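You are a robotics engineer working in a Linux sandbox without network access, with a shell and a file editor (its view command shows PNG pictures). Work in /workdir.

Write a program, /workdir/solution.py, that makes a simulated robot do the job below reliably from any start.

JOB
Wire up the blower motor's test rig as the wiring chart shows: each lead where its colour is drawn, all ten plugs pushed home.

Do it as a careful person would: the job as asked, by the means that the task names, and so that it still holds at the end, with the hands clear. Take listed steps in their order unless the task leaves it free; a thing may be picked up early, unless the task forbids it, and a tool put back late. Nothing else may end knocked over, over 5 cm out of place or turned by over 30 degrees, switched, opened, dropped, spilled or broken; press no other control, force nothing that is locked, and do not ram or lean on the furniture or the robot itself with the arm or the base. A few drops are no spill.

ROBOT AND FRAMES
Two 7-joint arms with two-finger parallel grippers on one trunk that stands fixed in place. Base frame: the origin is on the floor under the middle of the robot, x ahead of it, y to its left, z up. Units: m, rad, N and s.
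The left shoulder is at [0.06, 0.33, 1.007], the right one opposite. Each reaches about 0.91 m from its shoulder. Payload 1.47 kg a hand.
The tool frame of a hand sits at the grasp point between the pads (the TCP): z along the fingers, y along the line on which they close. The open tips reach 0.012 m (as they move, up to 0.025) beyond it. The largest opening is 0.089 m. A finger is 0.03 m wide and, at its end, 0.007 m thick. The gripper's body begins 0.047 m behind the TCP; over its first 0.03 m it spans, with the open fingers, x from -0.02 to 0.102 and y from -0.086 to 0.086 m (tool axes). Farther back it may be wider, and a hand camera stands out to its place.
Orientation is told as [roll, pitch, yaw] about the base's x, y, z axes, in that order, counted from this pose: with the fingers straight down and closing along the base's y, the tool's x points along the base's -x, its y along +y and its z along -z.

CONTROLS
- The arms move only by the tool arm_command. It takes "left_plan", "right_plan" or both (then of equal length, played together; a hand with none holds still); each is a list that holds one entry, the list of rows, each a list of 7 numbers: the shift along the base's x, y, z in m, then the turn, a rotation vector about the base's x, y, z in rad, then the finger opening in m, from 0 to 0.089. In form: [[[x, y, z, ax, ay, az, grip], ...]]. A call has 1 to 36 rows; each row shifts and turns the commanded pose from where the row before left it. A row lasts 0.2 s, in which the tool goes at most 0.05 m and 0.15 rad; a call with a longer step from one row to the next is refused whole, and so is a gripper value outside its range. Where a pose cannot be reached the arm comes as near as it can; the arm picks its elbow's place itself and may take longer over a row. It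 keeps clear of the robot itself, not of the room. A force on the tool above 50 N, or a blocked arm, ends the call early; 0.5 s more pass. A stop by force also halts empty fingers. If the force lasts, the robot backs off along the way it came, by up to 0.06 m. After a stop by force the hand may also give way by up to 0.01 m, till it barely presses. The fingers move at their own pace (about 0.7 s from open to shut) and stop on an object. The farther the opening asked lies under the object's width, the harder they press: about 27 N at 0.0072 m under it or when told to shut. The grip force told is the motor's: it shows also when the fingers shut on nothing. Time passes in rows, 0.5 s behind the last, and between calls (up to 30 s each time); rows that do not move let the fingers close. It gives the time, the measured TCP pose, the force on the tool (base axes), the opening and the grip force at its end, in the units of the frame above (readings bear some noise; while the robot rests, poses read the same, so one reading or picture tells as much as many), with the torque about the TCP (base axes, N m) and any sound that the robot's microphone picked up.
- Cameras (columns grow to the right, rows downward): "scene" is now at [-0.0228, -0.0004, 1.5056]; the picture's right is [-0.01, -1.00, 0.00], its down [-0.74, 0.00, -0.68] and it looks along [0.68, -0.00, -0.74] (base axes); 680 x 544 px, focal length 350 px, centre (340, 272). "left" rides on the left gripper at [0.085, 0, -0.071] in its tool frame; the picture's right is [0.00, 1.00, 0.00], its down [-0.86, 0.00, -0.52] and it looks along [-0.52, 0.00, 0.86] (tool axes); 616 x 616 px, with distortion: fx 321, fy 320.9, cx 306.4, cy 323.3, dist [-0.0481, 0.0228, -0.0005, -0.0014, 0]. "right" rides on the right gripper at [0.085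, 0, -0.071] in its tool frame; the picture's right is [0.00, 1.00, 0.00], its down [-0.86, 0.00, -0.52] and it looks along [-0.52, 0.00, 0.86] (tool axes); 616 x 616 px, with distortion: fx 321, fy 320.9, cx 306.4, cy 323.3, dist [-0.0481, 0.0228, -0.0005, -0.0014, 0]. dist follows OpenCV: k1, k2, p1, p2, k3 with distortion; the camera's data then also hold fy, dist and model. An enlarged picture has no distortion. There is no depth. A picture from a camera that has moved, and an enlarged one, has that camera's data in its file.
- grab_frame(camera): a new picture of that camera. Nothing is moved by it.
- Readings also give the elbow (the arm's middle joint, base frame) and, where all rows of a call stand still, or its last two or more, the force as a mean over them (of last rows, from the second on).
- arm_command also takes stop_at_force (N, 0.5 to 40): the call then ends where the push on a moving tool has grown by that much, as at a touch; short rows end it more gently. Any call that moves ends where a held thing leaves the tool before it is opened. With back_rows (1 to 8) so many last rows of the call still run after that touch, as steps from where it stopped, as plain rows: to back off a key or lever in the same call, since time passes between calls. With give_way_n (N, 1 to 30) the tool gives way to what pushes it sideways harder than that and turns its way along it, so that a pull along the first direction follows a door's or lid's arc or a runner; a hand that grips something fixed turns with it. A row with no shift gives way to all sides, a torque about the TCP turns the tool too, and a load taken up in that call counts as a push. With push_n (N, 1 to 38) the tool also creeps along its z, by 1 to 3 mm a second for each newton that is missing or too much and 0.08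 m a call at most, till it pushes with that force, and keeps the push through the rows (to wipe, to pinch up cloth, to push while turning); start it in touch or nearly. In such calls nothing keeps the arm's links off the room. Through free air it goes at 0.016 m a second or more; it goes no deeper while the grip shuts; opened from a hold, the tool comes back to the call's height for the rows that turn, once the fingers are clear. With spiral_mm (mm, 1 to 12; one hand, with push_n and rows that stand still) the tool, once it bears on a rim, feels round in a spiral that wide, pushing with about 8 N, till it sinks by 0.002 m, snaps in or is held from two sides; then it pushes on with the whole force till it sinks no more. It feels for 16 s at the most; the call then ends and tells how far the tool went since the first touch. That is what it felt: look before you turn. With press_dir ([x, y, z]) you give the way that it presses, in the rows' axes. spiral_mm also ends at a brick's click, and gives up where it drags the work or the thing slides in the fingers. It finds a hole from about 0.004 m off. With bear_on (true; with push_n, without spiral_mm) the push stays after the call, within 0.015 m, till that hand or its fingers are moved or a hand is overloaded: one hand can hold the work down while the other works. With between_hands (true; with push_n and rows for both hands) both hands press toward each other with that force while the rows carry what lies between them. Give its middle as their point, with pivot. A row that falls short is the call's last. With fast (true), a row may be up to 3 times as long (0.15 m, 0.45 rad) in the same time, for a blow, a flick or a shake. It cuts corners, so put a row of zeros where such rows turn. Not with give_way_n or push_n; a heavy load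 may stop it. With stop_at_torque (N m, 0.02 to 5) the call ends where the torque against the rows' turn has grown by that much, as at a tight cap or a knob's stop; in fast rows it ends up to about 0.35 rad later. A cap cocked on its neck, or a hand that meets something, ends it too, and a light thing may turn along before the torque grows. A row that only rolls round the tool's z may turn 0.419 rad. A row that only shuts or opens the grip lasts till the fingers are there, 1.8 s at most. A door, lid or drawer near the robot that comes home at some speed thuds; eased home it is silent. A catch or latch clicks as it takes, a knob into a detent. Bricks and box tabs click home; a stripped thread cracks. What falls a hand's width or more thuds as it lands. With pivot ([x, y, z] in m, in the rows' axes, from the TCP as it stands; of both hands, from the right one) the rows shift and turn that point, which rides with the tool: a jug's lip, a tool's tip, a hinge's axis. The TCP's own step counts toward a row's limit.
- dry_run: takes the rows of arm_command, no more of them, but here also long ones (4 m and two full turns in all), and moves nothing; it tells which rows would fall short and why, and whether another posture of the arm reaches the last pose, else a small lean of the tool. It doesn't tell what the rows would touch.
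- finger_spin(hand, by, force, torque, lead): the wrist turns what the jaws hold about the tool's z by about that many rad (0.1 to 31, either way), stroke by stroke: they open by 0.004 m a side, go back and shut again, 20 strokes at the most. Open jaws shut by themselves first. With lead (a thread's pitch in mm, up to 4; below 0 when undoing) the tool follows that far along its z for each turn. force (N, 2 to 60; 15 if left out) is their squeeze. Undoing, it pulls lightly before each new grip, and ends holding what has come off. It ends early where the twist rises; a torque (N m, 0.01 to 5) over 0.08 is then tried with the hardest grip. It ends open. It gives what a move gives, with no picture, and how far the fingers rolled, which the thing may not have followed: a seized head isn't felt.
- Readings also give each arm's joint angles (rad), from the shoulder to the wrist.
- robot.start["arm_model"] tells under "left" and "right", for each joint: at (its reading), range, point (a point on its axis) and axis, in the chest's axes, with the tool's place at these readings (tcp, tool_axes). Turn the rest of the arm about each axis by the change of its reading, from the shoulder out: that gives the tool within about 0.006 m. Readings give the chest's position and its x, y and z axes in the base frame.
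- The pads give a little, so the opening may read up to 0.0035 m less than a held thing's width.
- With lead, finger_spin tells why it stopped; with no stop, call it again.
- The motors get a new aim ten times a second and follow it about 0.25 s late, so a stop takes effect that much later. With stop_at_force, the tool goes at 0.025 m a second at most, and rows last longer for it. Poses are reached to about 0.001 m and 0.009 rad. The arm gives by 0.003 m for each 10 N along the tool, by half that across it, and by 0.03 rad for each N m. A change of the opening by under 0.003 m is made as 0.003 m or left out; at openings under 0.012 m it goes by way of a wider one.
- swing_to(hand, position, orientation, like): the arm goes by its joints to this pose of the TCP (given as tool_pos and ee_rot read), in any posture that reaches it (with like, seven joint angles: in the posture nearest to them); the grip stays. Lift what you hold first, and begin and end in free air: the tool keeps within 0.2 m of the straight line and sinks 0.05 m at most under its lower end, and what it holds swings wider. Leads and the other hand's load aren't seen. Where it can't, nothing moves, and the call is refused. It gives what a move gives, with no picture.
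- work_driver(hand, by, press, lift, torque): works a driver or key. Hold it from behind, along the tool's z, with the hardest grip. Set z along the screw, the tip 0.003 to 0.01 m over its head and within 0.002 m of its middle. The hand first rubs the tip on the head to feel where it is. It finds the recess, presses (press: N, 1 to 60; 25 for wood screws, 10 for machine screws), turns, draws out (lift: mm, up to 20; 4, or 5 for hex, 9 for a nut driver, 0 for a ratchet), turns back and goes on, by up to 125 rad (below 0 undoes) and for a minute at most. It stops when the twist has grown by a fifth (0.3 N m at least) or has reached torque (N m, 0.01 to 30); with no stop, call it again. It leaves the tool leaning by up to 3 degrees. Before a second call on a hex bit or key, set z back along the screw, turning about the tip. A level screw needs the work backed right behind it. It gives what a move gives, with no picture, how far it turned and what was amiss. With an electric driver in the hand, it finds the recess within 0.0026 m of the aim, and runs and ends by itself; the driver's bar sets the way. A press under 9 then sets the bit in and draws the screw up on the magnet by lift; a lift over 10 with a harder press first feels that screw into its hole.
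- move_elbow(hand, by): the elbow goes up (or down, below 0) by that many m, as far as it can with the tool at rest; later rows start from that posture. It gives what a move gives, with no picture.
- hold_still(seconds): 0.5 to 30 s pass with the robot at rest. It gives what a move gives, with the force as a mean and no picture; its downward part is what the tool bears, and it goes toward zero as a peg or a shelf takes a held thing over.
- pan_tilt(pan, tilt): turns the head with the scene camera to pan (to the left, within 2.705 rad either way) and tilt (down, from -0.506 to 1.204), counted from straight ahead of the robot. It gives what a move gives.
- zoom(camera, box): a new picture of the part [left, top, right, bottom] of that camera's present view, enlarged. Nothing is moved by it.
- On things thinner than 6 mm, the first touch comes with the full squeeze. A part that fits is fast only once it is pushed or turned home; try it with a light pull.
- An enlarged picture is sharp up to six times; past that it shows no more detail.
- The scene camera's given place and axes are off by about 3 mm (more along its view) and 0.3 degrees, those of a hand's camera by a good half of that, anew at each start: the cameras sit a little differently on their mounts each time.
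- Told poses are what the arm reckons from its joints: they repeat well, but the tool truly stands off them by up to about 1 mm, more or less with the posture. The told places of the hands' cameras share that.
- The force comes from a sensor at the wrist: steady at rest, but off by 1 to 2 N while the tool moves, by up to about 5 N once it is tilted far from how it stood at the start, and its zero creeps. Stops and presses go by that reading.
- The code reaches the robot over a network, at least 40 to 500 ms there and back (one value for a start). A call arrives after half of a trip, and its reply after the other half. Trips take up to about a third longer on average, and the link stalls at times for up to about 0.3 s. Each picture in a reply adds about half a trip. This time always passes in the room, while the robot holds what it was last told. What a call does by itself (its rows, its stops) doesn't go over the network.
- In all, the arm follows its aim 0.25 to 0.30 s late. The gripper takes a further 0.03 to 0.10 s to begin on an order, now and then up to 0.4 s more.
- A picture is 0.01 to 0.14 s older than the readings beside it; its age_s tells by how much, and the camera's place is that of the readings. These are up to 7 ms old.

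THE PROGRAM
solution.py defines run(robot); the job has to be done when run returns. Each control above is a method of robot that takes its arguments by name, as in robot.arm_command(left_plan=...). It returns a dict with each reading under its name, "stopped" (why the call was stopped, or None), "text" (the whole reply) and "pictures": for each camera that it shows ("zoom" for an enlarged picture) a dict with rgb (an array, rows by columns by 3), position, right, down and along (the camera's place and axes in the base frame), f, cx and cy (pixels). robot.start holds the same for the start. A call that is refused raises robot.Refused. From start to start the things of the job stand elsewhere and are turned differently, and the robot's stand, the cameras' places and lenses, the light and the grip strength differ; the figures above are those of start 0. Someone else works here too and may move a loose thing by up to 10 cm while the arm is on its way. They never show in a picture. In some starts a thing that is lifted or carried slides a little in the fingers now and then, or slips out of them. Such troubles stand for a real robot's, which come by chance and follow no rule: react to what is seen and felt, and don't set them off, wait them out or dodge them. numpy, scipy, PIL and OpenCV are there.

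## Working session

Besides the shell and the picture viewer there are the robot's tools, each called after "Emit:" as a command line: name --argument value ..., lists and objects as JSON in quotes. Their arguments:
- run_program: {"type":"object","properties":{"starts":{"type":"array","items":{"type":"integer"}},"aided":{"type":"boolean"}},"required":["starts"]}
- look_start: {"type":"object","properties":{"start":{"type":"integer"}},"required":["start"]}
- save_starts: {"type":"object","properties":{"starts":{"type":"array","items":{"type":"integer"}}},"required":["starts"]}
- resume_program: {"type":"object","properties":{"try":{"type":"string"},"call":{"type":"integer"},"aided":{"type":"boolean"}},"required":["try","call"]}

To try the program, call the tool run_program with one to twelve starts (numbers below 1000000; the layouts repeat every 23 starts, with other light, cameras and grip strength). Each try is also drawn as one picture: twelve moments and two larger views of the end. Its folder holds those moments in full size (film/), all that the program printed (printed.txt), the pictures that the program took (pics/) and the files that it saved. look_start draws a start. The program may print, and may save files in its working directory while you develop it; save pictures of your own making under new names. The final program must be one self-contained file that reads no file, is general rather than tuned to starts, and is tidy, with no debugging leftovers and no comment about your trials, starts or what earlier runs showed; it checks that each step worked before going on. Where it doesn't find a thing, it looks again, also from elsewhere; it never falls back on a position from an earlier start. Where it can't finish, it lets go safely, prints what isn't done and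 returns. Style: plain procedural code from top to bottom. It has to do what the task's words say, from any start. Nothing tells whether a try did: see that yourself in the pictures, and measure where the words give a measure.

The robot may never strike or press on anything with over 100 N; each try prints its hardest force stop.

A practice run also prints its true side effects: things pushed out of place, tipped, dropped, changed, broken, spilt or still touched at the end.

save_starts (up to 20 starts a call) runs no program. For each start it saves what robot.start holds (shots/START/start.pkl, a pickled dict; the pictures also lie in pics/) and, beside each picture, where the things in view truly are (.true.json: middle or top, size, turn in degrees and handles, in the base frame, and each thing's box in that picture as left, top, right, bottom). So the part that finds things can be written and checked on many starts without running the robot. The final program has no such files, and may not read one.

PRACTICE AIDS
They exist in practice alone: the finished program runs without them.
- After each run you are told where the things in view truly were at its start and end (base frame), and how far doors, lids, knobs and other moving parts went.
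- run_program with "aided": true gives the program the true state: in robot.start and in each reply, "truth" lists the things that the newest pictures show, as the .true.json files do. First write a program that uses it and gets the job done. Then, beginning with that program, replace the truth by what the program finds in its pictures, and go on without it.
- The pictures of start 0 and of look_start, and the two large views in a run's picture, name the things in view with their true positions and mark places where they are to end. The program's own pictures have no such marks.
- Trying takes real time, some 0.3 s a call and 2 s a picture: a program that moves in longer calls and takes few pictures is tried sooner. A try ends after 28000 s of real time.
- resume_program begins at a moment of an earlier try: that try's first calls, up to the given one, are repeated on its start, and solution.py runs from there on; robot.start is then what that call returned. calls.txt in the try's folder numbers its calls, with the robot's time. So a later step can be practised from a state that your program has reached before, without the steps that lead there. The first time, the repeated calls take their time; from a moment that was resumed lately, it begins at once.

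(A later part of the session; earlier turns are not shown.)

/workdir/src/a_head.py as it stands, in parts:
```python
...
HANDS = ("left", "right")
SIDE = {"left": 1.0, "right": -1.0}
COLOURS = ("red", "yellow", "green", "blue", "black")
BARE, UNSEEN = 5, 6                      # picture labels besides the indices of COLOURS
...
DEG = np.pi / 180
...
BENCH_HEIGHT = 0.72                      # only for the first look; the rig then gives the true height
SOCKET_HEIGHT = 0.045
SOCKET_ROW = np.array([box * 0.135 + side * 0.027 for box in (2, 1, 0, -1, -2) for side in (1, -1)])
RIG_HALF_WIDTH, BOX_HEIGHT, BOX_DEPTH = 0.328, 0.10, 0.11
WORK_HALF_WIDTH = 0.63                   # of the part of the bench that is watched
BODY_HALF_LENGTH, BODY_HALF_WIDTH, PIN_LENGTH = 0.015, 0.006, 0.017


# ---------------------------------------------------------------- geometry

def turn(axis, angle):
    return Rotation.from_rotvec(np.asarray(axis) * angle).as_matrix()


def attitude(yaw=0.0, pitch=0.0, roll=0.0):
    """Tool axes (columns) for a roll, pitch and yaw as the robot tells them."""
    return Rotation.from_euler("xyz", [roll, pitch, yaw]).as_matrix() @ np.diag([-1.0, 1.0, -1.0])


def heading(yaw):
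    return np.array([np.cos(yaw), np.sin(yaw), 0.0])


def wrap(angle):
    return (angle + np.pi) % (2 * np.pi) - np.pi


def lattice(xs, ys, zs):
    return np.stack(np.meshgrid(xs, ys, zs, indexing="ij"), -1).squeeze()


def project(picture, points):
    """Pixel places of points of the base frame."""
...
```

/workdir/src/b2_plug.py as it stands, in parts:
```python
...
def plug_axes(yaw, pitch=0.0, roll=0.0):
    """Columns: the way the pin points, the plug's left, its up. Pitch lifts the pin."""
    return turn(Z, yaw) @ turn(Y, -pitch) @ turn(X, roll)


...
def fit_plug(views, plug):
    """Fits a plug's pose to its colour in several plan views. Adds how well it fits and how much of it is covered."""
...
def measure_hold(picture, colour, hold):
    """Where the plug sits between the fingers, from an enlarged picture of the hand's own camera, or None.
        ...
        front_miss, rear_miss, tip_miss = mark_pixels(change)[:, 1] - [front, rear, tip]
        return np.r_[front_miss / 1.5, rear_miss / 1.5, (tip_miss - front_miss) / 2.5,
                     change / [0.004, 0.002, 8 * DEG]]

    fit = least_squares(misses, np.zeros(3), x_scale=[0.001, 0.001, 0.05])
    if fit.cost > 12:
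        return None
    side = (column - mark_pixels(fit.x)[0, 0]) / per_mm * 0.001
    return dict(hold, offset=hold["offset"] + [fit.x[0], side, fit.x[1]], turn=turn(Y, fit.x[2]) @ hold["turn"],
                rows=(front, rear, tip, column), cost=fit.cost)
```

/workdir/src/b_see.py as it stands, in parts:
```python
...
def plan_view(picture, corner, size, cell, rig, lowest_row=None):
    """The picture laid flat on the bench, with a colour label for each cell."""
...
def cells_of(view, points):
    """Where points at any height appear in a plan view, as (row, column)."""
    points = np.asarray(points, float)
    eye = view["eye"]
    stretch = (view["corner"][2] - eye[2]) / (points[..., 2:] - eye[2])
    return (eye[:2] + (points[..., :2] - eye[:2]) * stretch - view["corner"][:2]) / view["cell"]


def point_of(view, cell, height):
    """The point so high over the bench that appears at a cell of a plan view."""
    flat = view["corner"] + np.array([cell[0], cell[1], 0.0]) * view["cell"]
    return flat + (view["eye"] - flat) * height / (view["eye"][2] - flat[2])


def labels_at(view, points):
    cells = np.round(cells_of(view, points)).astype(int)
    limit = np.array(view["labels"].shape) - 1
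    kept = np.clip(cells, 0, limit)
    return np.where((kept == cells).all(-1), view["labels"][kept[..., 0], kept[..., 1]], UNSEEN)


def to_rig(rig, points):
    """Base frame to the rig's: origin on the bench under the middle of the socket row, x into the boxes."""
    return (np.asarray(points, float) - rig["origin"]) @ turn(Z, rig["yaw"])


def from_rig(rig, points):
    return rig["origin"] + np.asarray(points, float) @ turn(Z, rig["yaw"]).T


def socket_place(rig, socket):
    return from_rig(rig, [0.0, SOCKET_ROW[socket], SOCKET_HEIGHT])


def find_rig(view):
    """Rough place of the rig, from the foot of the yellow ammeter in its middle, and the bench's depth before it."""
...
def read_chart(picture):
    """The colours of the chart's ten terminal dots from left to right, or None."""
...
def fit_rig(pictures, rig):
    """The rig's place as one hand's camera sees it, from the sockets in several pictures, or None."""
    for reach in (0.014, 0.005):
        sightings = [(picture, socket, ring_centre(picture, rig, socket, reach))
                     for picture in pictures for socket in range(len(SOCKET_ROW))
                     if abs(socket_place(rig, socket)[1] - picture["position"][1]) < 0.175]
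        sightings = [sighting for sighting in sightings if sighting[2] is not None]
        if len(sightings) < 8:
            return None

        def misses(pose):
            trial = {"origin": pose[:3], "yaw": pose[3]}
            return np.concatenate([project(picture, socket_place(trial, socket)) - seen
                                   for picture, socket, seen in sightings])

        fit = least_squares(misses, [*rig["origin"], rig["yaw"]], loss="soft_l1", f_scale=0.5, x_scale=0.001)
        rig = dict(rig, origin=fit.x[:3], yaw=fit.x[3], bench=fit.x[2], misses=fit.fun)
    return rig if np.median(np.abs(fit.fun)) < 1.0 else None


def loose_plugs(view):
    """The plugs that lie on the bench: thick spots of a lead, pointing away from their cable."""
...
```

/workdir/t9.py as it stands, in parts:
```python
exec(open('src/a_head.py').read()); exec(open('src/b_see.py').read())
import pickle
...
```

View /workdir/v/a.png

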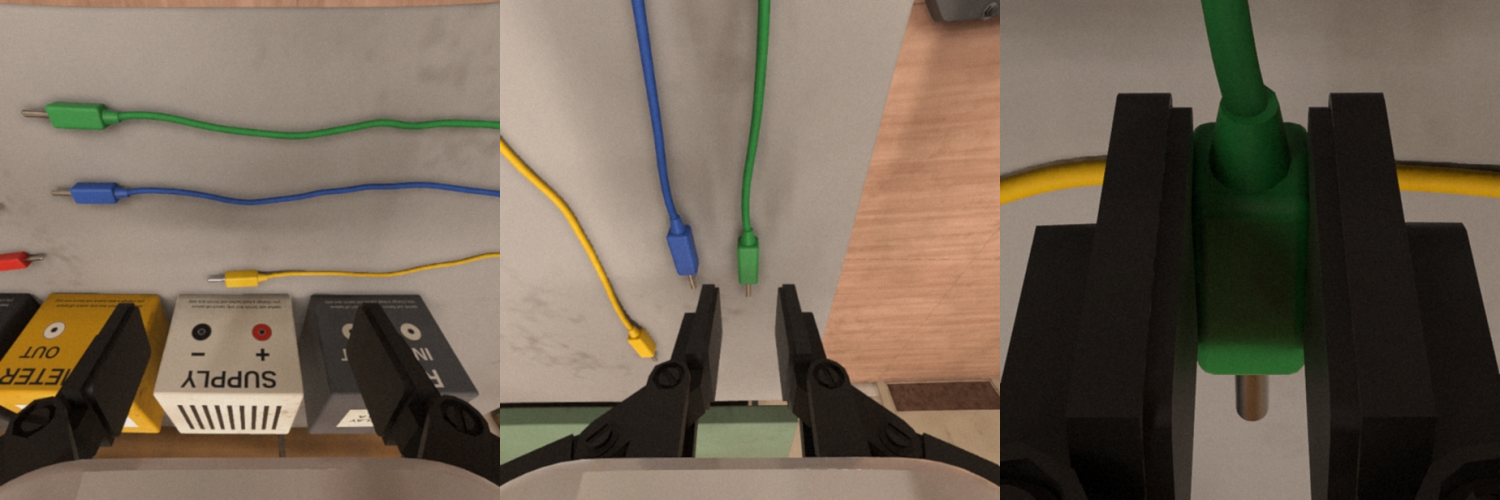

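```bash
cd /workdir && python3 - <<'E'
s=open('src/a_head.py').read()
s=s.replace('''BODY_HALF_LENGTH, BODY_HALF_WIDTH, PIN_LENGTH = 0.015, 0.006, 0.017
''','''BODY_HALF_LENGTH, BODY_HALF_WIDTH, PIN_LENGTH = 0.015, 0.006, 0.017
CABLE_RADIUS = 0.0025
FINGER_REACH = 0.025                     # of the nearly shut fingers beyond the TCP

TILT = 10 * DEG                          # the hand leans back from the pin, which keeps it off the boxes
CARRY_HEIGHT, CARRY_LANE = 0.07, -0.08   # over the seated plugs, and clear of the boxes
GUARD = 5.0                              # N; less than what pulls a seated plug out
''')
open('src/a_head.py','w').write(s)
s=open('src/b_see.py').read()
s=s.replace(", bench=fit.x[2], misses=fit.fun)",", bench=fit.x[2])")
open('src/b_see.py','w').write(s)
s=open('src/b2_plug.py').read()
s=s.replace(''', turn=turn(Y, fit.x[2]) @ hold["turn"],
                rows=(front, rear, tip, column), cost=fit.cost)''',''', turn=turn(Y, fit.x[2]) @ hold["turn"])''')
open('src/b2_plug.py','w').write(s)
E
cat > src/c_move.py <<'E'


# ---------------------------------------------------------------- moving and looking

def call(job, control, **arguments):
    """Uses one of the robot's controls and keeps its readings and what was heard."""
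    reply = getattr(job["robot"], control)(**arguments)
    job["now"].update(reply)
    job["sounds"] += str(reply.get("heard", ""))
    return reply


def pose_of(job, hand):
    roll, pitch, yaw = job["now"][hand + "_ee_rot"]
    return np.array(job["now"][hand + "_tool_pos"]), attitude(yaw, pitch, roll)


def drawn_back(pose, distance):
    return pose[0] - distance * pose[1][:, 2], pose[1]


def rows_through(start, poses, grip, step, twist):
    rows = []
    for (place, axes), (next_place, next_axes) in zip([start, *poses], poses):
        shift, spin = next_place - place, Rotation.from_matrix(next_axes @ axes.T).as_rotvec()
        count = max(1, int(np.ceil(max(np.linalg.norm(shift) / step, np.linalg.norm(spin) / twist))))
        rows += [[*map(float, shift / count), *map(float, spin / count), float(grip)]] * count
    return rows


def play(job, hand, rows, **options):
    """Runs rows on one arm; True if nothing stopped them."""
    return not any(call(job, "arm_command", **{hand + "_plan": [rows[first:first + 36]]}, **options)["stopped"]
                   for first in range(0, len(rows), 36))


def move(job, hand, poses, grip, step=0.045, guard=None):
    """Takes the tool through the poses; True if it came to the last one."""
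    options = {"stop_at_force": guard} if guard else {}
    if not play(job, hand, rows_through(pose_of(job, hand), poses, grip, step, 0.13), **options):
        return False
    place, axes = pose_of(job, hand)
    askew = Rotation.from_matrix(axes @ poses[-1][1].T).magnitude()
    return np.linalg.norm(place - poses[-1][0]) < 0.005 and askew < 4 * DEG


def set_grip(job, hand, grip):
    play(job, hand, [[0.0] * 6 + [float(grip)]])
    return job["now"][hand + "_finger_gap"]


def stretch(hand, pose):
    """How far the wrist is from the shoulder; the arm is at full stretch near 0.715 m."""
    return np.linalg.norm(drawn_back(pose, 0.28)[0] - [0.06, SIDE[hand] * 0.33, 1.007])


def reachable(job, hand, poses):
    """Whether the arm can go through the poses from where it is."""
    if max(stretch(hand, pose) for pose in poses) > 0.73:
        return False
    rows = rows_through(pose_of(job, hand), poses, job["now"][hand + "_finger_gap"], 4.0, 4.0)
    return hand + " hand would fall short" not in job["robot"].dry_run(**{hand + "_plan": [rows]})


def park(job, hand):
    """Swings the arm out of the head camera's view, into the posture in which it works."""
    place = np.array([0.34, SIDE[hand] * 0.58, 0.98])
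    if np.linalg.norm(pose_of(job, hand)[0] - place) > 0.01:
        call(job, "swing_to", hand=hand, position=place.tolist(), orientation=[0.0, 0.0, SIDE[hand] * 0.6],
             like=[-1.6, 0.6, 1.6, 2.2, -0.6, 1.3, -2.3])


def corrected(job, camera, picture):
    """A picture with the camera's place set right, and with the tool's pose if the camera rides on a hand."""
    if camera == "scene":
        return dict(picture, position=picture["position"] + job["bias"][camera])
    tool = pose_of(job, camera)
    return dict(picture, position=picture["position"] + tool[1] @ job["bias"][camera], tool=tool)


def look(job, camera):
    return corrected(job, camera, call(job, "grab_frame", camera=camera)["pictures"][camera])


def zoom(job, camera, box):
    reply = call(job, "zoom", camera=camera, box=[float(value) for value in box])
    return corrected(job, camera, reply["pictures"]["zoom"])


def head_picture(job, points):
    """An enlarged picture of the part of the head camera's view that holds the points."""
    uv = project(job["scene"], np.reshape(points, (-1, 3)))
    size = job["scene"]["rgb"].shape[1::-1]
    return zoom(job, "scene", [*np.clip(uv.min(0), 0, size), *np.clip(uv.max(0), 0, size)])


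def bench_view(job):
    """Plan view of the whole bench, joined from two pictures of the head camera."""
    rig = job["rig"]["scene"]
    right, left = (plan_view(head_picture(job, lattice([0.47, 0.75], span, [rig["bench"]])),
                             (0.40, -0.8), (0.45, 1.6), 0.001, rig) for span in ([-0.70, 0.03], [-0.03, 0.72]))
    unseen = right["labels"] == UNSEEN
    return dict(right, labels=np.where(unseen, left["labels"], right["labels"]),
                tint=np.where(unseen[..., None], left["tint"], right["tint"]))


def hand_view(job, hand, middle):
    """Plan view of the bench round a point, from the part of a hand's picture that the fingers leave free."""
    picture = look(job, hand)
    place, axes = picture["tool"]
    fingers = project(picture, place + axes @ [0.017, 0.0, FINGER_REACH + 0.002])[1]
    return plan_view(picture, middle[:2] - 0.14, (0.28, 0.28), 0.0005, job["rig"][hand], fingers)


def free_room(view, points, ignored=None):
    """Distance from points on the bench to the nearest thing in a plan view."""
    room = cv2.distanceTransform(np.uint8(np.isin(view["labels"], [BARE, ignored])), cv2.DIST_L2, 3) * view["cell"]
    cells = np.clip(np.round(cells_of(view, points)).astype(int), 0, np.array(room.shape) - 1)
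    return room[cells[..., 0], cells[..., 1]]


# ---------------------------------------------------------------- getting to know the rig

def survey(job):
    """Finds the rig and reads the chart with the head camera; True if both were seen."""
    for tilt in (0.76, 0.70, 0.82, 0.66):
        call(job, "pan_tilt", pan=0.0, tilt=tilt)
        job["scene"], job["rig"]["scene"] = look(job, "scene"), {"bench": BENCH_HEIGHT}
        rig = find_rig(bench_view(job))
        if rig is not None:
            job["rig"]["scene"] = rig
            job["chart"] = read_chart(head_picture(job, from_rig(rig, lattice([0.2], [-0.36, 0.36], [0.15, 0.45]))))
            if job["chart"] is not None:
                return True
    return False


def sight_sockets(job, hand, axes):
    """The rig's place as a hand's camera sees it from several places along the row of sockets, or None."""
    rig = job["rig"]["scene"]
    for distance in (0.055, 0.08):
        pictures = []
        for y in np.linspace(rig["origin"][1] + SIDE[hand] * 0.26, -SIDE[hand] * 0.03, 4):
            move(job, hand, [(np.array([rig["origin"][0] - distance, y, rig["bench"] + 0.165]), axes)], 0.089)
            pictures.append(look(job, hand))
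        fitted = fit_rig(pictures, rig)
        if fitted is not None:
            return fitted
    return None


def feel_bench(job, hand, view, expected):
    """The bench's height as this arm reckons it, from a light touch on a bare spot."""
    spots = from_rig(job["rig"]["scene"], lattice(np.arange(-0.19, -0.085, 0.01),
                                                  SIDE[hand] * np.arange(0.12, 0.5, 0.01), [0.0]).reshape(-1, 3))
    spot = np.r_[spots[np.argmax(free_room(view, spots))][:2], expected + FINGER_REACH]
    above = (spot + 0.12 * Z, attitude())
    move(job, hand, [above, (spot + 0.012 * Z, attitude())], 0.012)
    touched = not play(job, hand, [[0.0, 0.0, -0.001, 0.0, 0.0, 0.0, 0.012]] * 20, stop_at_force=3.0)
    height = pose_of(job, hand)[0][2] - FINGER_REACH
    move(job, hand, [above], 0.024)
    return height if touched else expected


def calibrate(job):
    """Finds the rig exactly for each hand. The felt height of the bench shows how far its camera's place is off."""
    view, axes, felt = bench_view(job), attitude(0.0, -12 * DEG), {}
    for hand in HANDS:
        job["rig"][hand] = sight_sockets(job, hand, axes)
        if job["rig"][hand] is not None:
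            felt[hand] = feel_bench(job, hand, view, job["rig"][hand]["bench"])
        park(job, hand)
    if len(felt) < len(HANDS):
        return False
    for hand in HANDS:
        rig, height = job["rig"][hand], min(felt[hand], min(felt.values()) + 0.001)
        shift = np.array([-0.5, 0.0, 1.0]) * (height - rig["bench"])
        job["bias"][hand] = axes.T @ shift
        rig.update(origin=rig["origin"] + shift, bench=height)
    origin = np.mean([job["rig"][hand]["origin"] for hand in HANDS], 0)
    job["bias"]["scene"] = origin - job["rig"]["scene"]["origin"]
    job["rig"]["scene"].update(origin=origin, bench=origin[2], yaw=np.mean([job["rig"][hand]["yaw"] for hand in HANDS]))
    return True
E
cat > src/d_plan.py <<'E'


# ---------------------------------------------------------------- choosing a grip

def hits_rig(job, hand, pose, opening):
    """Whether the hand would come within 3 mm of a box or of a seated plug."""
    across, levels = np.arange(-RIG_HALF_WIDTH, RIG_HALF_WIDTH + 0.002, 0.004), np.linspace(0, BOX_HEIGHT, 21)
    parts = [lattice([0.0], across, levels), lattice([0.015], across, np.arange(BOX_HEIGHT, TALLEST_PART, 0.01)),
             lattice(np.arange(0, BOX_DEPTH, 0.005), [-RIG_HALF_WIDTH, RIG_HALF_WIDTH], levels)]
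    sides = np.array([-BODY_HALF_WIDTH, BODY_HALF_WIDTH])
    parts += [lattice(np.arange(-0.045, 0, 0.005), SOCKET_ROW[socket] + sides, SOCKET_HEIGHT + sides)
              for socket in job["seated"]]
    points = from_rig(job["rig"][hand], np.concatenate([part.reshape(-1, 3) for part in parts]))
    x, y, z = ((points - pose[0]) @ pose[1]).T
    behind = [-FINGER_REACH, 0.015, 0.035, 0.065, 0.09]
    half_x = np.interp(-z, behind, [0.015, 0.015, 0.02, 0.02, 0.04])
    half_y = np.interp(-z, behind, [0.007, 0.014, 0.036, 0.048, 0.055]) + opening / 2
    gripper = (z < FINGER_REACH + 0.003) & (np.abs(x) < half_x + 0.003) & (np.abs(y) < half_y + 0.003)
    camera = (z < -0.044) & (x > 0) & (x < 0.11) & (np.abs(y) < 0.03)
    return bool((gripper | camera).any())


def hits_lead(views, thing, grip):
    """Whether the views agree that a lead is where the fingers would come down and shut."""
    place, axes = grip["pose"]
    half = grip["opening"] / 2 + 0.008
    lowest = FINGER_REACH - (0.008 if grip["floor"] > CABLE_RADIUS else 0.0)
    points = place + lattice(np.linspace(-0.015, 0.015, 16), np.linspace(-half, half, 25),
                             np.arange(lowest, -0.02, -0.0025)).reshape(-1, 3) @ axes.T
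    labels = np.stack([labels_at(view, points) for view in views])
    beside = np.abs((points - thing["place"]) @ heading(thing["yaw"] + np.pi / 2)) > 0.010
    solid = (labels != BARE).all(0)
    return any((solid & ((labels == index).sum(0) >= 2) & (beside | (colour != thing["colour"]))).sum() > 6
               for index, colour in enumerate(COLOURS))


def make_grip(job, hand, thing, twist=0.0, lean=0.0, tilt=0.0, setback=0.0, floor=0.001):
    """A way to take a plug or a cable: the hand's pose, its lowest corner so high over the bench, and the opening.

    Twist turns the hand off the thing's direction, lean rolls it about that direction, tilt leans it back.
    """
    yaw = wrap(thing["yaw"] + twist)
    axes = turn(Z, yaw) @ turn(X, lean) @ attitude(0.0, -tilt - thing["pitch"] * np.sign(np.cos(twist)))
    opening = 0.021 + 0.03 * abs(np.sin(twist))
    place = thing["place"] - setback * heading(thing["yaw"]) - (FINGER_REACH - 0.004) * axes[:, 2]
    corners = lattice([-0.015, 0.015], [-opening / 2 - 0.007, opening / 2 + 0.007], [FINGER_REACH]).reshape(-1, 3)
    rise = max(0.0, job["rig"][hand]["bench"] + floor - (place + corners @ axes.T)[:, 2].min())
    pose = drawn_back((place, axes), -rise / axes[2, 2])
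    return {"hand": hand, "pose": pose, "opening": opening, "yaw": yaw, "floor": floor,
            "depth": FINGER_REACH - (thing["place"] - pose[0]) @ axes[:, 2]}


def way_in(job, grip):
    """Poses from where the hand is to high over a grip. The wrist turns the way on which it has no end stop."""
    hand, high = grip["hand"], drawn_back(grip["pose"], 0.10)
    place, axes = pose_of(job, hand)
    if abs(np.arctan2(-axes[1, 0], -axes[0, 0]) - grip["yaw"]) < 150 * DEG:
        return [high]
    return [((place + high[0]) / 2 + 0.03 * Z, attitude(SIDE[hand] * 45 * DEG)), high]


def workable(job, grip, thing, views, onward=()):
    """Whether the hand can come to a grip without touching anything, and go on from there."""
    hand = grip["hand"]
    return (-75 * DEG < SIDE[hand] * grip["yaw"] < 165 * DEG and stretch(hand, grip["pose"]) < 0.73
            and not hits_rig(job, hand, grip["pose"], grip["opening"])
            and not (views and hits_lead(views, thing, grip))
            and reachable(job, hand, [*way_in(job, grip), grip["pose"], *onward]))


def holding_pose(hold, place, axes):
    """The tool's pose that gives a held plug this place and these axes."""
    tool = axes @ hold["turn"]
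    return place - tool @ hold["offset"], tool


def socket_pose(job, hand, hold, socket, roll, gap, aside=(0.0, 0.0)):
    """The tool's pose with the held plug square to a socket and its pin's tip so far before the face."""
    rig = job["rig"][hand]
    local = [-gap - PIN_LENGTH - BODY_HALF_LENGTH, SOCKET_ROW[socket] + aside[0], SOCKET_HEIGHT + aside[1]]
    return holding_pose(hold, from_rig(rig, local), plug_axes(rig["yaw"], 0.0, roll))


def socket_roll(job, hand, socket):
    """The least roll with which a hand reaches a socket, or None."""
    for roll in -SIDE[hand] * np.array([0, 10, 20, 30]) * DEG:
        if stretch(hand, socket_pose(job, hand, USUAL_HOLD, socket, roll, -PIN_LENGTH)) < 0.70:
            return roll
    return None


def pointing_side(plug):
    return 1.0 if np.sin(plug["yaw"]) > 0 else -1.0


def partner(job, socket):
    """The other socket of the same lead."""
    return next(other for other, colour in enumerate(job["chart"]) if colour == job["chart"][socket] and other != socket)


def route(job, hand, plug, hold, socket):
    """The tool's poses from over a plug to the front of its socket.

    A lead's first plug is drawn a little past the socket and only then turned: that leaves the second one, which
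    trails, pointing toward the boxes.
    """
    rig, side = job["rig"][hand], pointing_side(plug)
    start = to_rig(rig, plug["place"])
    if partner(job, socket) in job["seated"]:
        turning = [min(start[0], CARRY_LANE), start[1], CARRY_HEIGHT]
    else:
        turning = [CARRY_LANE, side * max(side * SOCKET_ROW[socket] + 0.06, side * start[1]), CARRY_HEIGHT]
    yaw = SIDE[hand] * np.clip(SIDE[hand] * plug["yaw"], -35 * DEG, 75 * DEG)
    roll = socket_roll(job, hand, socket)
    square = socket_pose(job, hand, hold, socket, roll, 0.025, (0.0, CARRY_HEIGHT - SOCKET_HEIGHT))
    return [holding_pose(hold, from_rig(rig, turning), plug_axes(yaw, 0.0, roll / 2)), square]


def seating_grip(job, hands, plug, socket, views=()):
    """The squarest grip with which one of the hands can take a plug all the way into a socket, or None."""
    ways = [(abs(twist) + 1.5 * abs(lean) + abs(socket_roll(job, hand, socket)) / DEG + 1000 * floor,
             hand, twist, lean, floor)
            for hand in hands if socket_roll(job, hand, socket) is not None
            for twist in (0, 10, -10, 20, -20) for lean in (0, 8, -8) for floor in (0.001, 0.006)]
    for _, hand, twist, lean, floor in sorted(ways):
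        grip = make_grip(job, hand, plug, twist * DEG, lean * DEG, TILT, SETBACK, floor)
        home = socket_pose(job, hand, USUAL_HOLD, socket, socket_roll(job, hand, socket), -PIN_LENGTH)
        onward = [drawn_back(grip["pose"], 0.06), *route(job, hand, plug, USUAL_HOLD, socket), home]
        if grip["depth"] > -0.001 and workable(job, grip, plug, views, onward):
            return dict(grip, seats=True)
    return None


def shifting_grip(job, hands, thing, views=()):
    """A grip, either way round, that is good enough to move a plug or a cable on the bench, or None."""
    on_cable = thing.get("cable", False)
    leans, setbacks, floors = ((0, 8, -8), (0.0,), (0.0007,)) if on_cable else (
        (0, 10, -10, 19, -19, 27, -27), (0.003, 0.012, -0.008), (0.001, 0.006))
    ways = [(abs(twist) + abs(lean) + 1000 * abs(setback) + 3000 * floor + reverse / 18,
             hand, reverse + twist, lean, setback, floor)
            for hand in hands for reverse in (0, 180) for twist in (0, 20, -20)
            for lean in leans for setback in setbacks for floor in floors if floor < 0.002 or abs(lean) <= 10]
    for _, hand, twist, lean, setback, floor in sorted(ways):
        grip = make_grip(job, hand, thing, twist * DEG, lean * DEG, 0.0, setback, floor)
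        if workable(job, grip, thing, views):
            return dict(grip, seats=False)
    return None


def cable_spots(view, plug):
    """Places to take hold of the cable behind a plug, the ones with most room round them first."""
    own = COLOURS.index(plug["colour"])
    points = np.array([point_of(view, cell, CABLE_RADIUS) for cell in np.argwhere(view["labels"] == own)[::4]])
    spots, place, yaw = [], plug["place"] - 0.015 * heading(plug["yaw"]), plug["yaw"]
    for step in range(8 if len(points) else 0):
        distance = np.linalg.norm(points - (place - 0.015 * heading(yaw)), axis=1)
        if (distance < 0.010).sum() < 4:
            place = place - 0.015 * heading(yaw)
            continue
        middle = points[distance < 0.010].mean(0)
        place, yaw = middle, np.arctan2(*(place - middle)[1::-1])
        if step > 0:
            spots.append({"colour": plug["colour"], "place": place, "yaw": yaw, "pitch": 0.0, "cable": True})
    return sorted(spots, key=lambda spot: -min(free_room(view, spot["place"], own), 0.03))


def shift_poses(job, view, grip, plug, socket):
    """The tool's poses that lay a plug on a free spot from which a hand can take it to its socket, or None."""
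    rig, hand, side = job["rig"]["scene"], grip["hand"], pointing_side(plug)
    start = to_rig(rig, plug["place"])
    spots = lattice(np.arange(-0.145, -0.08, 0.015), start[1] + np.arange(-0.45, 0.45, 0.015), [start[2]]).reshape(-1, 3)
    if partner(job, socket) in job["seated"]:
        spots = spots[np.abs(spots[:, 1] - SOCKET_ROW[partner(job, socket)]) < 0.27]
    spots = from_rig(rig, spots[np.linalg.norm(spots - start, axis=1) > 0.025])
    ways = []
    for most, penalty in ((70 * DEG, 0.0), (40 * DEG, 0.02)):
        yaw = np.clip(plug["yaw"], -most, most)
        body = spots[:, None] + np.outer([-0.03, -0.01, 0.01, 0.03], heading(yaw))
        room = np.minimum(free_room(view, body, COLOURS.index(plug["colour"])).min(1), 0.03)
        ahead = side * (spots[:, 1] - plug["place"][1])
        costs = penalty - room + 0.05 * np.abs(ahead) + 0.1 * np.maximum(-ahead, 0)
        ways += [(cost, yaw, *spot) for cost, spot in zip(costs, spots)]
    takers = [taker for taker in HANDS if socket_roll(job, taker, socket) is not None]
    for _, yaw, *spot in sorted(ways):
        swing = turn(Z, yaw - plug["yaw"])
        down = (spot + swing @ (grip["pose"][0] - plug["place"]) + 0.001 * Z, swing @ grip["pose"][1])
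        taking = holding_pose(USUAL_HOLD, np.array(spot), plug_axes(yaw))
        poses = [drawn_back(grip["pose"], 0.045), (down[0] + 0.045 * Z, down[1]), down]
        if (any(SIDE[taker] * yaw > -45 * DEG and stretch(taker, taking) < 0.685 for taker in takers)
                and stretch(hand, down) < 0.70 and not hits_rig(job, hand, down, grip["opening"])
                and reachable(job, hand, [*way_in(job, grip), *poses])):
            return poses
    return None
E
cat > src/e_act.py <<'E'


# ---------------------------------------------------------------- taking, shifting and seating a plug

def close_views(job, grip, middle):
    """Three views of the place of a grip. The hand ends straight over it."""
    hand, high = grip["hand"], drawn_back(grip["pose"], 0.10)
    sideways = high[1][:, 1] * (-1 if high[1][0, 1] > 0 else 1)
    if abs(sideways[0]) < 0.3:
        sideways = sideways * np.sign(sideways[1]) * SIDE[hand]
    aside = (high[0] + 0.05 * sideways * [1, 1, 0], high[1])
    views = []
    for poses in (way_in(job, grip)[:-1] + [aside], [high], [drawn_back(grip["pose"], 0.065)]):
        move(job, hand, poses, grip["opening"])
        views.append(hand_view(job, hand, middle))
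    return views


def refine_plug(views, plug):
    """A plug's pose from close views, or None if it is no longer about where it was."""
    sightings = [seen for view in views[::-1] for seen in loose_plugs(view)
                 if seen["colour"] == plug["colour"] and np.linalg.norm(seen["place"] - plug["place"]) < 0.025]
    fits = [fit_plug(views, start) for start in (*sightings[:1], plug)]
    best = max(fits, key=lambda fit: fit["seen"] - fit["bare"])
    if best["seen"] < 0.45 or best["bare"] > 0.3:
        return None
    return dict(best, pitch=best["pitch"] if abs(best["pitch"]) > 5 * DEG else 0.0)


def let_go(job, hand, opening=0.024):
    set_grip(job, hand, opening)
    move(job, hand, [drawn_back(pose_of(job, hand), 0.07)], opening)


def take(job, grip, width):
    """Comes down on a grip and shuts the fingers; True if they hold something of about that width."""
    hand, pose, opening = grip["hand"], grip["pose"], grip["opening"]
    over = drawn_back(pose, 0.065)
    if Rotation.from_matrix(pose_of(job, hand)[1] @ pose[1].T).magnitude() > 30 * DEG:
        move(job, hand, [drawn_back(pose_of(job, hand), 0.035), *way_in(job, grip)], opening)
    if move(job, hand, [over], opening):
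        if not (move(job, hand, [drawn_back(pose, 0.012)], opening, guard=4.0)
                and move(job, hand, [pose], opening, step=0.002, guard=4.0)):
            move(job, hand, [drawn_back(pose_of(job, hand), 0.001)], opening)
        if np.linalg.norm(pose_of(job, hand)[0] - pose[0]) < 0.007 and -0.002 < set_grip(job, hand, 0.0) - width < 0.003:
            return True
    let_go(job, hand, opening)
    return False


def holds(job, hand):
    return job["now"][hand + "_finger_gap"] > 0.002


def put_down(job, hand):
    """Lowers what the hand holds onto the bench, away from the boxes, and lets go."""
    rig = job["rig"][hand]
    place, axes = pose_of(job, hand)
    if holds(job, hand):
        x, y, height = to_rig(rig, place)
        over = from_rig(rig, [min(x, CARRY_LANE - 0.015), y, height])
        move(job, hand, [(over, axes)], 0.0, guard=GUARD)
        move(job, hand, [(np.r_[pose_of(job, hand)[0][:2], rig["bench"] + FINGER_REACH + 0.006], axes)], 0.0, guard=GUARD)
    let_go(job, hand)


def shift(job, view, grip, plug, socket, width):
    """Moves a plug, held by itself or by its cable, to where it can be gripped squarely; True if that was done."""
    hand, poses = grip["hand"], shift_poses(job, view, grip, plug, socket)
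    if poses is None or not take(job, grip, width):
        return False
    if move(job, hand, poses[:2], 0.0, guard=GUARD):
        move(job, hand, poses[2:], 0.0, guard=GUARD)
        let_go(job, hand, grip["opening"])
        return True
    put_down(job, hand)
    return False


def check_hold(job, hand, colour, hold):
    """The hold as the hand's camera shows it now; as before if the picture doesn't tell."""
    return measure_hold(zoom(job, hand, HOLD_WINDOW), colour, hold) or hold


def feed(job, hand, hold, socket):
    """Feeds the pin into a socket in short steps, giving way to side forces and moments, until it snaps home."""
    entry, axis = socket_place(job["rig"][hand], socket), heading(job["rig"][hand]["yaw"])
    tip = hold["offset"] + hold["turn"][0] * (BODY_HALF_LENGTH + PIN_LENGTH)
    rest = call(job, "hold_still", seconds=0.6)
    job["sounds"], touch = "", None
    for _ in range(32):
        place, axes = pose_of(job, hand)
        force, torque = (np.subtract(job["now"][hand + name], rest[hand + name])
                         for name in ("_contact_force", "_ft_torque"))
        depth, push = (place + axes @ tip - entry) @ axis, -force @ axis
        if "snap" in job["sounds"]:
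            play(job, hand, [[*map(float, force * COMPLIANCE), 0.0, 0.0, 0.0, 0.0]])
            return "home"
        if touch is None and push > 2.0:
            touch = depth
        if not holds(job, hand) or (push > 16.0 and depth - touch < 1.5e-3 and depth < 0.006):
            return "missed"
        if push > 33.0 or depth > PIN_LENGTH + 0.006:
            break
        lever = entry + axis * max(depth, 0.0) / 2 - place
        moment = torque - np.cross(lever, force)
        moment -= axis * (moment @ axis)
        spin = np.clip(0.12 * np.sign(moment) * np.maximum(np.abs(moment) - 0.03, 0.0), -0.02, 0.02)
        sideways = force + axis * push
        step = axis * (0.0025 if np.linalg.norm(sideways) < 4.0 else 0.0005)
        step += np.clip(sideways * COMPLIANCE, -0.0015, 0.0015) - np.cross(spin, lever)
        play(job, hand, [[*map(float, step), *map(float, spin), 0.0]] + [[0.0] * 7] * 2)
    return "stuck"


def draw_out(job, hand, hold, socket, roll):
    """Draws the pin straight back until it is free of the socket."""
    axis = heading(job["rig"][hand]["yaw"])
    place, axes = pose_of(job, hand)
    free = socket_pose(job, hand, hold, socket, roll, 0.008)[0]
    move(job, hand, [(place + axis * ((free - place) @ axis), axes)], 0.0, step=0.004)


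def seat(job, grip, plug, socket):
    """Takes a plug from the bench and pushes it home in a socket; True if it snapped in."""
    hand, colour = grip["hand"], plug["colour"]
    if not take(job, grip, 2 * BODY_HALF_WIDTH):
        return False
    place, axes = pose_of(job, hand)
    hold = dict(USUAL_HOLD, offset=axes.T @ (plug["place"] - place) * [1, 0, 1])
    roll = socket_roll(job, hand, socket)
    carried = move(job, hand, [drawn_back((place, axes), 0.02)], 0.0, guard=GUARD)
    hold = check_hold(job, hand, colour, hold)
    poses = [drawn_back((place, axes), 0.06)]
    for searched in (SEARCH[:1], SEARCH):
        if not (carried and move(job, hand, poses + route(job, hand, plug, hold, socket)[:1], 0.0, guard=GUARD)):
            break
        hold = check_hold(job, hand, colour, hold)
        poses = route(job, hand, plug, hold, socket)[1:]
        carried = (not hits_rig(job, hand, socket_pose(job, hand, hold, socket, roll, -PIN_LENGTH + 0.002), 0.012)
                   and move(job, hand, poses, 0.0, guard=GUARD))
        for aside in searched:
            carried = carried and move(job, hand, [socket_pose(job, hand, hold, socket, roll, 0.004, aside)], 0.0,
                                       guard=GUARD)
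            if not carried:
                break
            outcome = feed(job, hand, hold, socket)
            if outcome == "home":
                job["seated"].add(socket)
                let_go(job, hand)
                return True
            draw_out(job, hand, hold, socket, roll)
            if outcome == "stuck":
                break
    put_down(job, hand)
    return False


# ---------------------------------------------------------------- the job

def find_plugs(job, view, colour, count):
    """The loose plugs of a colour. If the head camera misses one, the hands' cameras look along the bench."""
    plugs = sorted((plug for plug in loose_plugs(view) if plug["colour"] == colour), key=lambda plug: -plug["area"])
    return plugs[:count]


def pairings(job, plugs, sockets):
    """Each plug with the socket farthest ahead of it; first the plug that has to push its cable least."""
    pairs = [(plug, max(sockets, key=lambda socket: pointing_side(plug) * SOCKET_ROW[socket])) for plug in plugs]
    rig = job["rig"]["scene"]
    return sorted(pairs, key=lambda pair: pointing_side(pair[0]) * (pair[0]["place"] - socket_place(rig, pair[1]))[1])


def work_on_plug(job, view, plug, socket, squarely):
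    """Seats a plug if it can be gripped squarely, else shifts it. None if the fingers can't get at it."""
    grip = (squarely and seating_grip(job, HANDS, plug, socket)) or shifting_grip(job, HANDS, plug)
    if grip is None:
        return None
    hands, views = [grip["hand"]], close_views(job, grip, plug["place"])
    plug = refine_plug(views, plug)
    if plug is None:
        return False
    grip = (squarely and seating_grip(job, hands, plug, socket, views)) or shifting_grip(job, hands, plug, views)
    if grip is None:
        return None
    if grip["seats"]:
        return seat(job, grip, plug, socket)
    return shift(job, view, grip, plug, socket, 2 * BODY_HALF_WIDTH)


def work_on_cable(job, view, plug, socket):
    """Draws a plug free by its cable; True if that was done."""
    for hand in HANDS:
        park(job, hand)
    for spot in cable_spots(view, plug)[:4]:
        grip = shifting_grip(job, HANDS, spot)
        if grip is None:
            continue
        views = close_views(job, grip, spot["place"])
        for seen in cable_spots(views[-1], plug):
            exact = shifting_grip(job, [grip["hand"]], seen, views)
            if exact is not None:
                return shift(job, view, exact, plug, socket, 2 * CABLE_RADIUS)
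        break
    return False


def wire_lead(job, colour):
    """Works on one lead until both its plugs are seated, changing the approach after a failure."""
    failures = 0
    for _ in range(9):
        sockets = [socket for socket, drawn in enumerate(job["chart"]) if drawn == colour and socket not in job["seated"]]
        if not sockets:
            return
        view = bench_view(job)
        pairs = pairings(job, find_plugs(job, view, colour, len(sockets)), sockets)
        if not pairs:
            return
        plug, socket = pairs[failures // 4 % len(pairs)]
        done = None if failures % 4 == 3 else work_on_plug(job, view, plug, socket, failures % 4 < 2)
        if done is None:
            done = work_on_cable(job, view, plug, socket)
        failures = 0 if done else failures + 1
        for hand in HANDS:
            park(job, hand)


def wiring_order(chart):
    """Short and outer leads first, so that the later ones come to lie over them."""
    def span_and_side(colour):
        first, second = SOCKET_ROW[[socket for socket, drawn in enumerate(chart) if drawn == colour]]
        return round(-abs(first + second), 3), first
    return sorted(COLOURS, key=span_and_side)


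def run(robot):
    job = {"robot": robot, "now": dict(robot.start), "sounds": "", "rig": {}, "seated": set(),
           "bias": {camera: np.zeros(3) for camera in ("scene", *HANDS)}}
    for hand in HANDS:
        park(job, hand)
    if not (survey(job) and calibrate(job)):
        print("Not done: the rig or its chart was not found, so nothing is wired.")
        return
    for colour in wiring_order(job["chart"]):
        wire_lead(job, colour)
    missing = [f"{colour} plug in socket {socket + 1}" for socket, colour in enumerate(job["chart"])
               if socket not in job["seated"]]
    print("Not done: " + ", ".join(missing) if missing else "All ten plugs are home.")
E
python3 - <<'E'
s=open('/workdir/src/a_head.py').read()
s=s.replace("RIG_HALF_WIDTH, BOX_HEIGHT, BOX_DEPTH = 0.328, 0.10, 0.11","RIG_HALF_WIDTH, BOX_HEIGHT, BOX_DEPTH, TALLEST_PART = 0.328, 0.10, 0.11, 0.19")
s=s.replace('''CARRY_HEIGHT, CARRY_LANE''','''SETBACK = 0.0065                         # of the fingers' middle behind the plug's
USUAL_HOLD = {"offset": np.array([-0.0067, 0.0, 0.0235]),            # the plug's middle in the tool's axes
              "turn": Rotation.from_euler("y", np.pi - TILT).as_matrix()}  # the tool's axes in the plug's
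HOLD_WINDOW = (240, 325, 372, 457)       # where a hand's camera shows what the fingers hold
SEARCH = 0.0025 * np.array([(0, 0), (0, 1), (0, -1), (1, 0), (-1, 0), (0, 2), (0, -2)])
COMPLIANCE = np.array([0.00015, 0.00015, 0.00022])                   # of the arm, m for each N
CARRY_HEIGHT, CARRY_LANE''')
open('/workdir/src/a_head.py','w').write(s)
exec(s); print(np.abs(USUAL_HOLD['turn']-attitude(0,-TILT)).max())
E
cat > src/z_debug.py <<'E'


# ======== debugging wrapper (development only)
import pickle as _pk, functools as _ft, time as _time, traceback as _tb
np.set_printoptions(precision=1, suppress=True, linewidth=200)
_LOG = open('log.txt', 'w', buffering=1); _J = {}; _N = [0]; _EV = []
def _log(*a):
    print(f"[{_J['job']['now'].get('clock',0):6.1f} c{_N[0]}]" if _J else '', *a, file=_LOG)
def _true(colour, near):
    T = [t for t in (_J['job']['now'].get('truth') or []) if t['name'] == colour + ' plug']
    if not T: return None
    t = min(T, key=lambda t: np.linalg.norm(np.array(t['centre']) - near))
    R = plug_axes((t['yaw'] + 90) * DEG, (t['tilt'] - 90) * DEG)
    return np.array(t['centre']) - R[:, 0] * 0.0085, wrap((t['yaw'] + 90) * DEG), (t['tilt'] - 90) * DEG
def _plug(p):
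    if p is None: return 'None'
    s = f"{p['colour']} {p['place']*1e3} yaw {p['yaw']/DEG:.0f} pitch {p['pitch']/DEG:.0f}"
    if 'seen' in p: s += f" seen {p['seen']:.2f} bare {p['bare']:.2f} cov {p['covered']:.2f}"
    t = _true(p['colour'], p['place'])
    if t and not p.get('cable'): s += f" ERR {(p['place']-t[0])*1e3} {wrap(p['yaw']-t[1])/DEG:.0f} {(p['pitch']-t[2])/DEG:.0f}"
    return s
def _grip(g):
    if not g: return 'None'
    e = Rotation.from_matrix(g['pose'][1] @ np.diag([-1., 1, -1])).as_euler('xyz') / DEG
    return f"{g['hand']} {g['pose'][0]*1e3} rpy {e} open {g['opening']*1e3:.0f} floor {g['floor']*1e3:.0f} depth {g['depth']*1e3:.1f}"
def _wrap(name, before=None, after=None):
    f = globals()[name]
    @_ft.wraps(f)
    def g(*a, **k):
        if before: before(*a, **k)
        r = f(*a, **k)
        if after: after(r, *a, **k)
        return r
    globals()[name] = g
def _ev(s): _EV.append(s); _log('EVENT', s)
def _call(r, job, control, **k):
    _J['job'] = job
    h = 'left' if 'left_plan' in k else 'right' if 'right_plan' in k else k.get('hand')
    if r.get('stopped') or r.get('heard'):
        _log('   !', control, r.get('stopped'), r.get('heard'), h and (np.array(r[h+'_tool_pos'])*1e3, r[h+'_contact_force'], r[h+'_finger_gap']))
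    if _J.get('feed') and h:
        hold, socket, colour = _J['feed']; p, R = pose_of(job, h)
        tip = p + R @ (hold['offset'] + hold['turn'][0] * 0.032) - socket_place(job['rig'][h], socket)
        t = _true(colour, p)
        _log('      f', tip*1e3, 'F', np.array(r[h+'_contact_force']), 'T', r[h+'_ft_torque'], t and f"true x{t[0][0]*1e3:.1f} p{t[2]/DEG:.0f} off{R.T@(t[0]-p)*1e3}")
_wrap('call', after=_call)
class _Robot:
    def __init__(s, r): s.r = r; s.start = r.start; s.Refused = r.Refused
    def __getattr__(s, n):
        def f(**k):
            _N[0] += 1
            return getattr(s.r, n)(**k)
        return f
def _cal(r, job):
    for c in ('left', 'right', 'scene'): _log('rig', c, job['rig'][c]['origin']*1e3, f"yaw {job['rig'][c]['yaw']/DEG:.2f}", 'bias', job['bias'][c]*1e3)
_wrap('calibrate', after=_cal)
_wrap('feel_bench', after=lambda r, job, hand, view, e: _log('felt', hand, f'{r*1e3:.1f} expected {e*1e3:.1f}'))
def _save(name, obj):
    _pk.dump(obj, open(f'{name}_{_N[0]:04d}.pkl', 'wb'))
def _state(job): return {k: v for k, v in job.items() if k not in ('robot', 'now', 'scene')} | {'now': {k: v for k, v in job['now'].items() if k != 'pictures'}}
_wrap('find_plugs', after=lambda r, job, view, colour, count: (_log('== find', colour, count, *['\n      ' + _plug(p) for p in r]), _save('job', _state(job))))
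def _views(r, job, grip, middle):
    _save('views', {'views': [{k: v for k, v in w.items() if k != 'tint'} for w in r], 'grip': grip, 'middle': middle, 'job': _state(job)})
_wrap('close_views', after=_views)
_wrap('refine_plug', after=lambda r, views, plug: (_log('refined', _plug(r)), r is None and _ev('lost')))
_wrap('seating_grip', after=lambda r, job, hands, plug, socket, views=(): _log('seating_grip', socket, _grip(r)))
_wrap('shifting_grip', after=lambda r, job, hands, thing, views=(): _log('shifting_grip', thing.get('cable', ''), _grip(r)))
_wrap('shift_poses', after=lambda r, *a: _log('shift to', r and r[-1][0]*1e3))
_wrap('take', after=lambda r, job, grip, width: (_log('take', r, 'gap', job['now'][grip['hand']+'_finger_gap'], job['now'][grip['hand']+'_finger_force']), r or _ev('notake')))
_wrap('shift', after=lambda r, job, view, grip, plug, socket, width: _ev(('shift' if width > 0.01 else 'cable') + ('' if r else 'FAIL')))
_wrap('seat', after=lambda r, job, grip, plug, socket: _ev(f"{plug['colour'][:3]}{socket}" + ('' if r else 'FAIL')))
_wrap('move', after=lambda r, job, hand, poses, *a, **k: r or _log('   move short', hand, 'at', pose_of(job, hand)[0]*1e3, 'aim', poses[-1][0]*1e3, job['now'][hand+'_joint angles']))
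def _hold(r, picture, colour, hold):
    p, R = picture['tool']; t = _true(colour, p); s = ''
    if t: s = f" true off {R.T@(t[0]-p)*1e3} pitch {t[2]/DEG:.0f}"
    def d(h): return f"{h['offset']*1e3} pitch {np.arcsin((R@h['turn'].T)[2,0])/DEG:.1f}"
    _log('hold', d(hold), '->', r and d(r), s)
    _save('hold', {'picture': picture, 'colour': colour, 'hold': hold, 'true': t})
_wrap('measure_hold', after=_hold)
_wrap('feed', before=lambda job, hand, hold, socket: _J.update(feed=(hold, socket, job['chart'][socket])),
      after=lambda r, *a: (_J.update(feed=None), _log('feed', r), r == 'home' or _ev(r)))
_run = run
def run(robot):
    t0 = _time.time()
    try: _run(_Robot(robot))
    except Exception:
        _log(_tb.format_exc()); raise
    finally: print(' '.join(_EV), f'{_time.time()-t0:.0f}s')
E
cat > build.sh <<'E'
#!/bin/bash
cd /workdir
cat src/a_head.py src/b_see.py src/b2_plug.py src/c_move.py src/d_plan.py src/e_act.py > clean.py
if [ "$1" = clean ]; then cp clean.py solution.py; else cat clean.py src/z_debug.py $1 > solution.py; fi
python3 -m py_compile solution.py && wc -l clean.py && (python3 -m pyflakes clean.py 2>/dev/null; awk 'length>120{print FILENAME": "FNR" long"}' clean.py)
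E
chmod +x build.sh; ./build.sh
```

```text
5.551115123125783e-17
1018 clean.py
clean.py: 675 long
clean.py: 748 long
clean.py: 815 long
clean.py: 833 long
clean.py: 982 long
```

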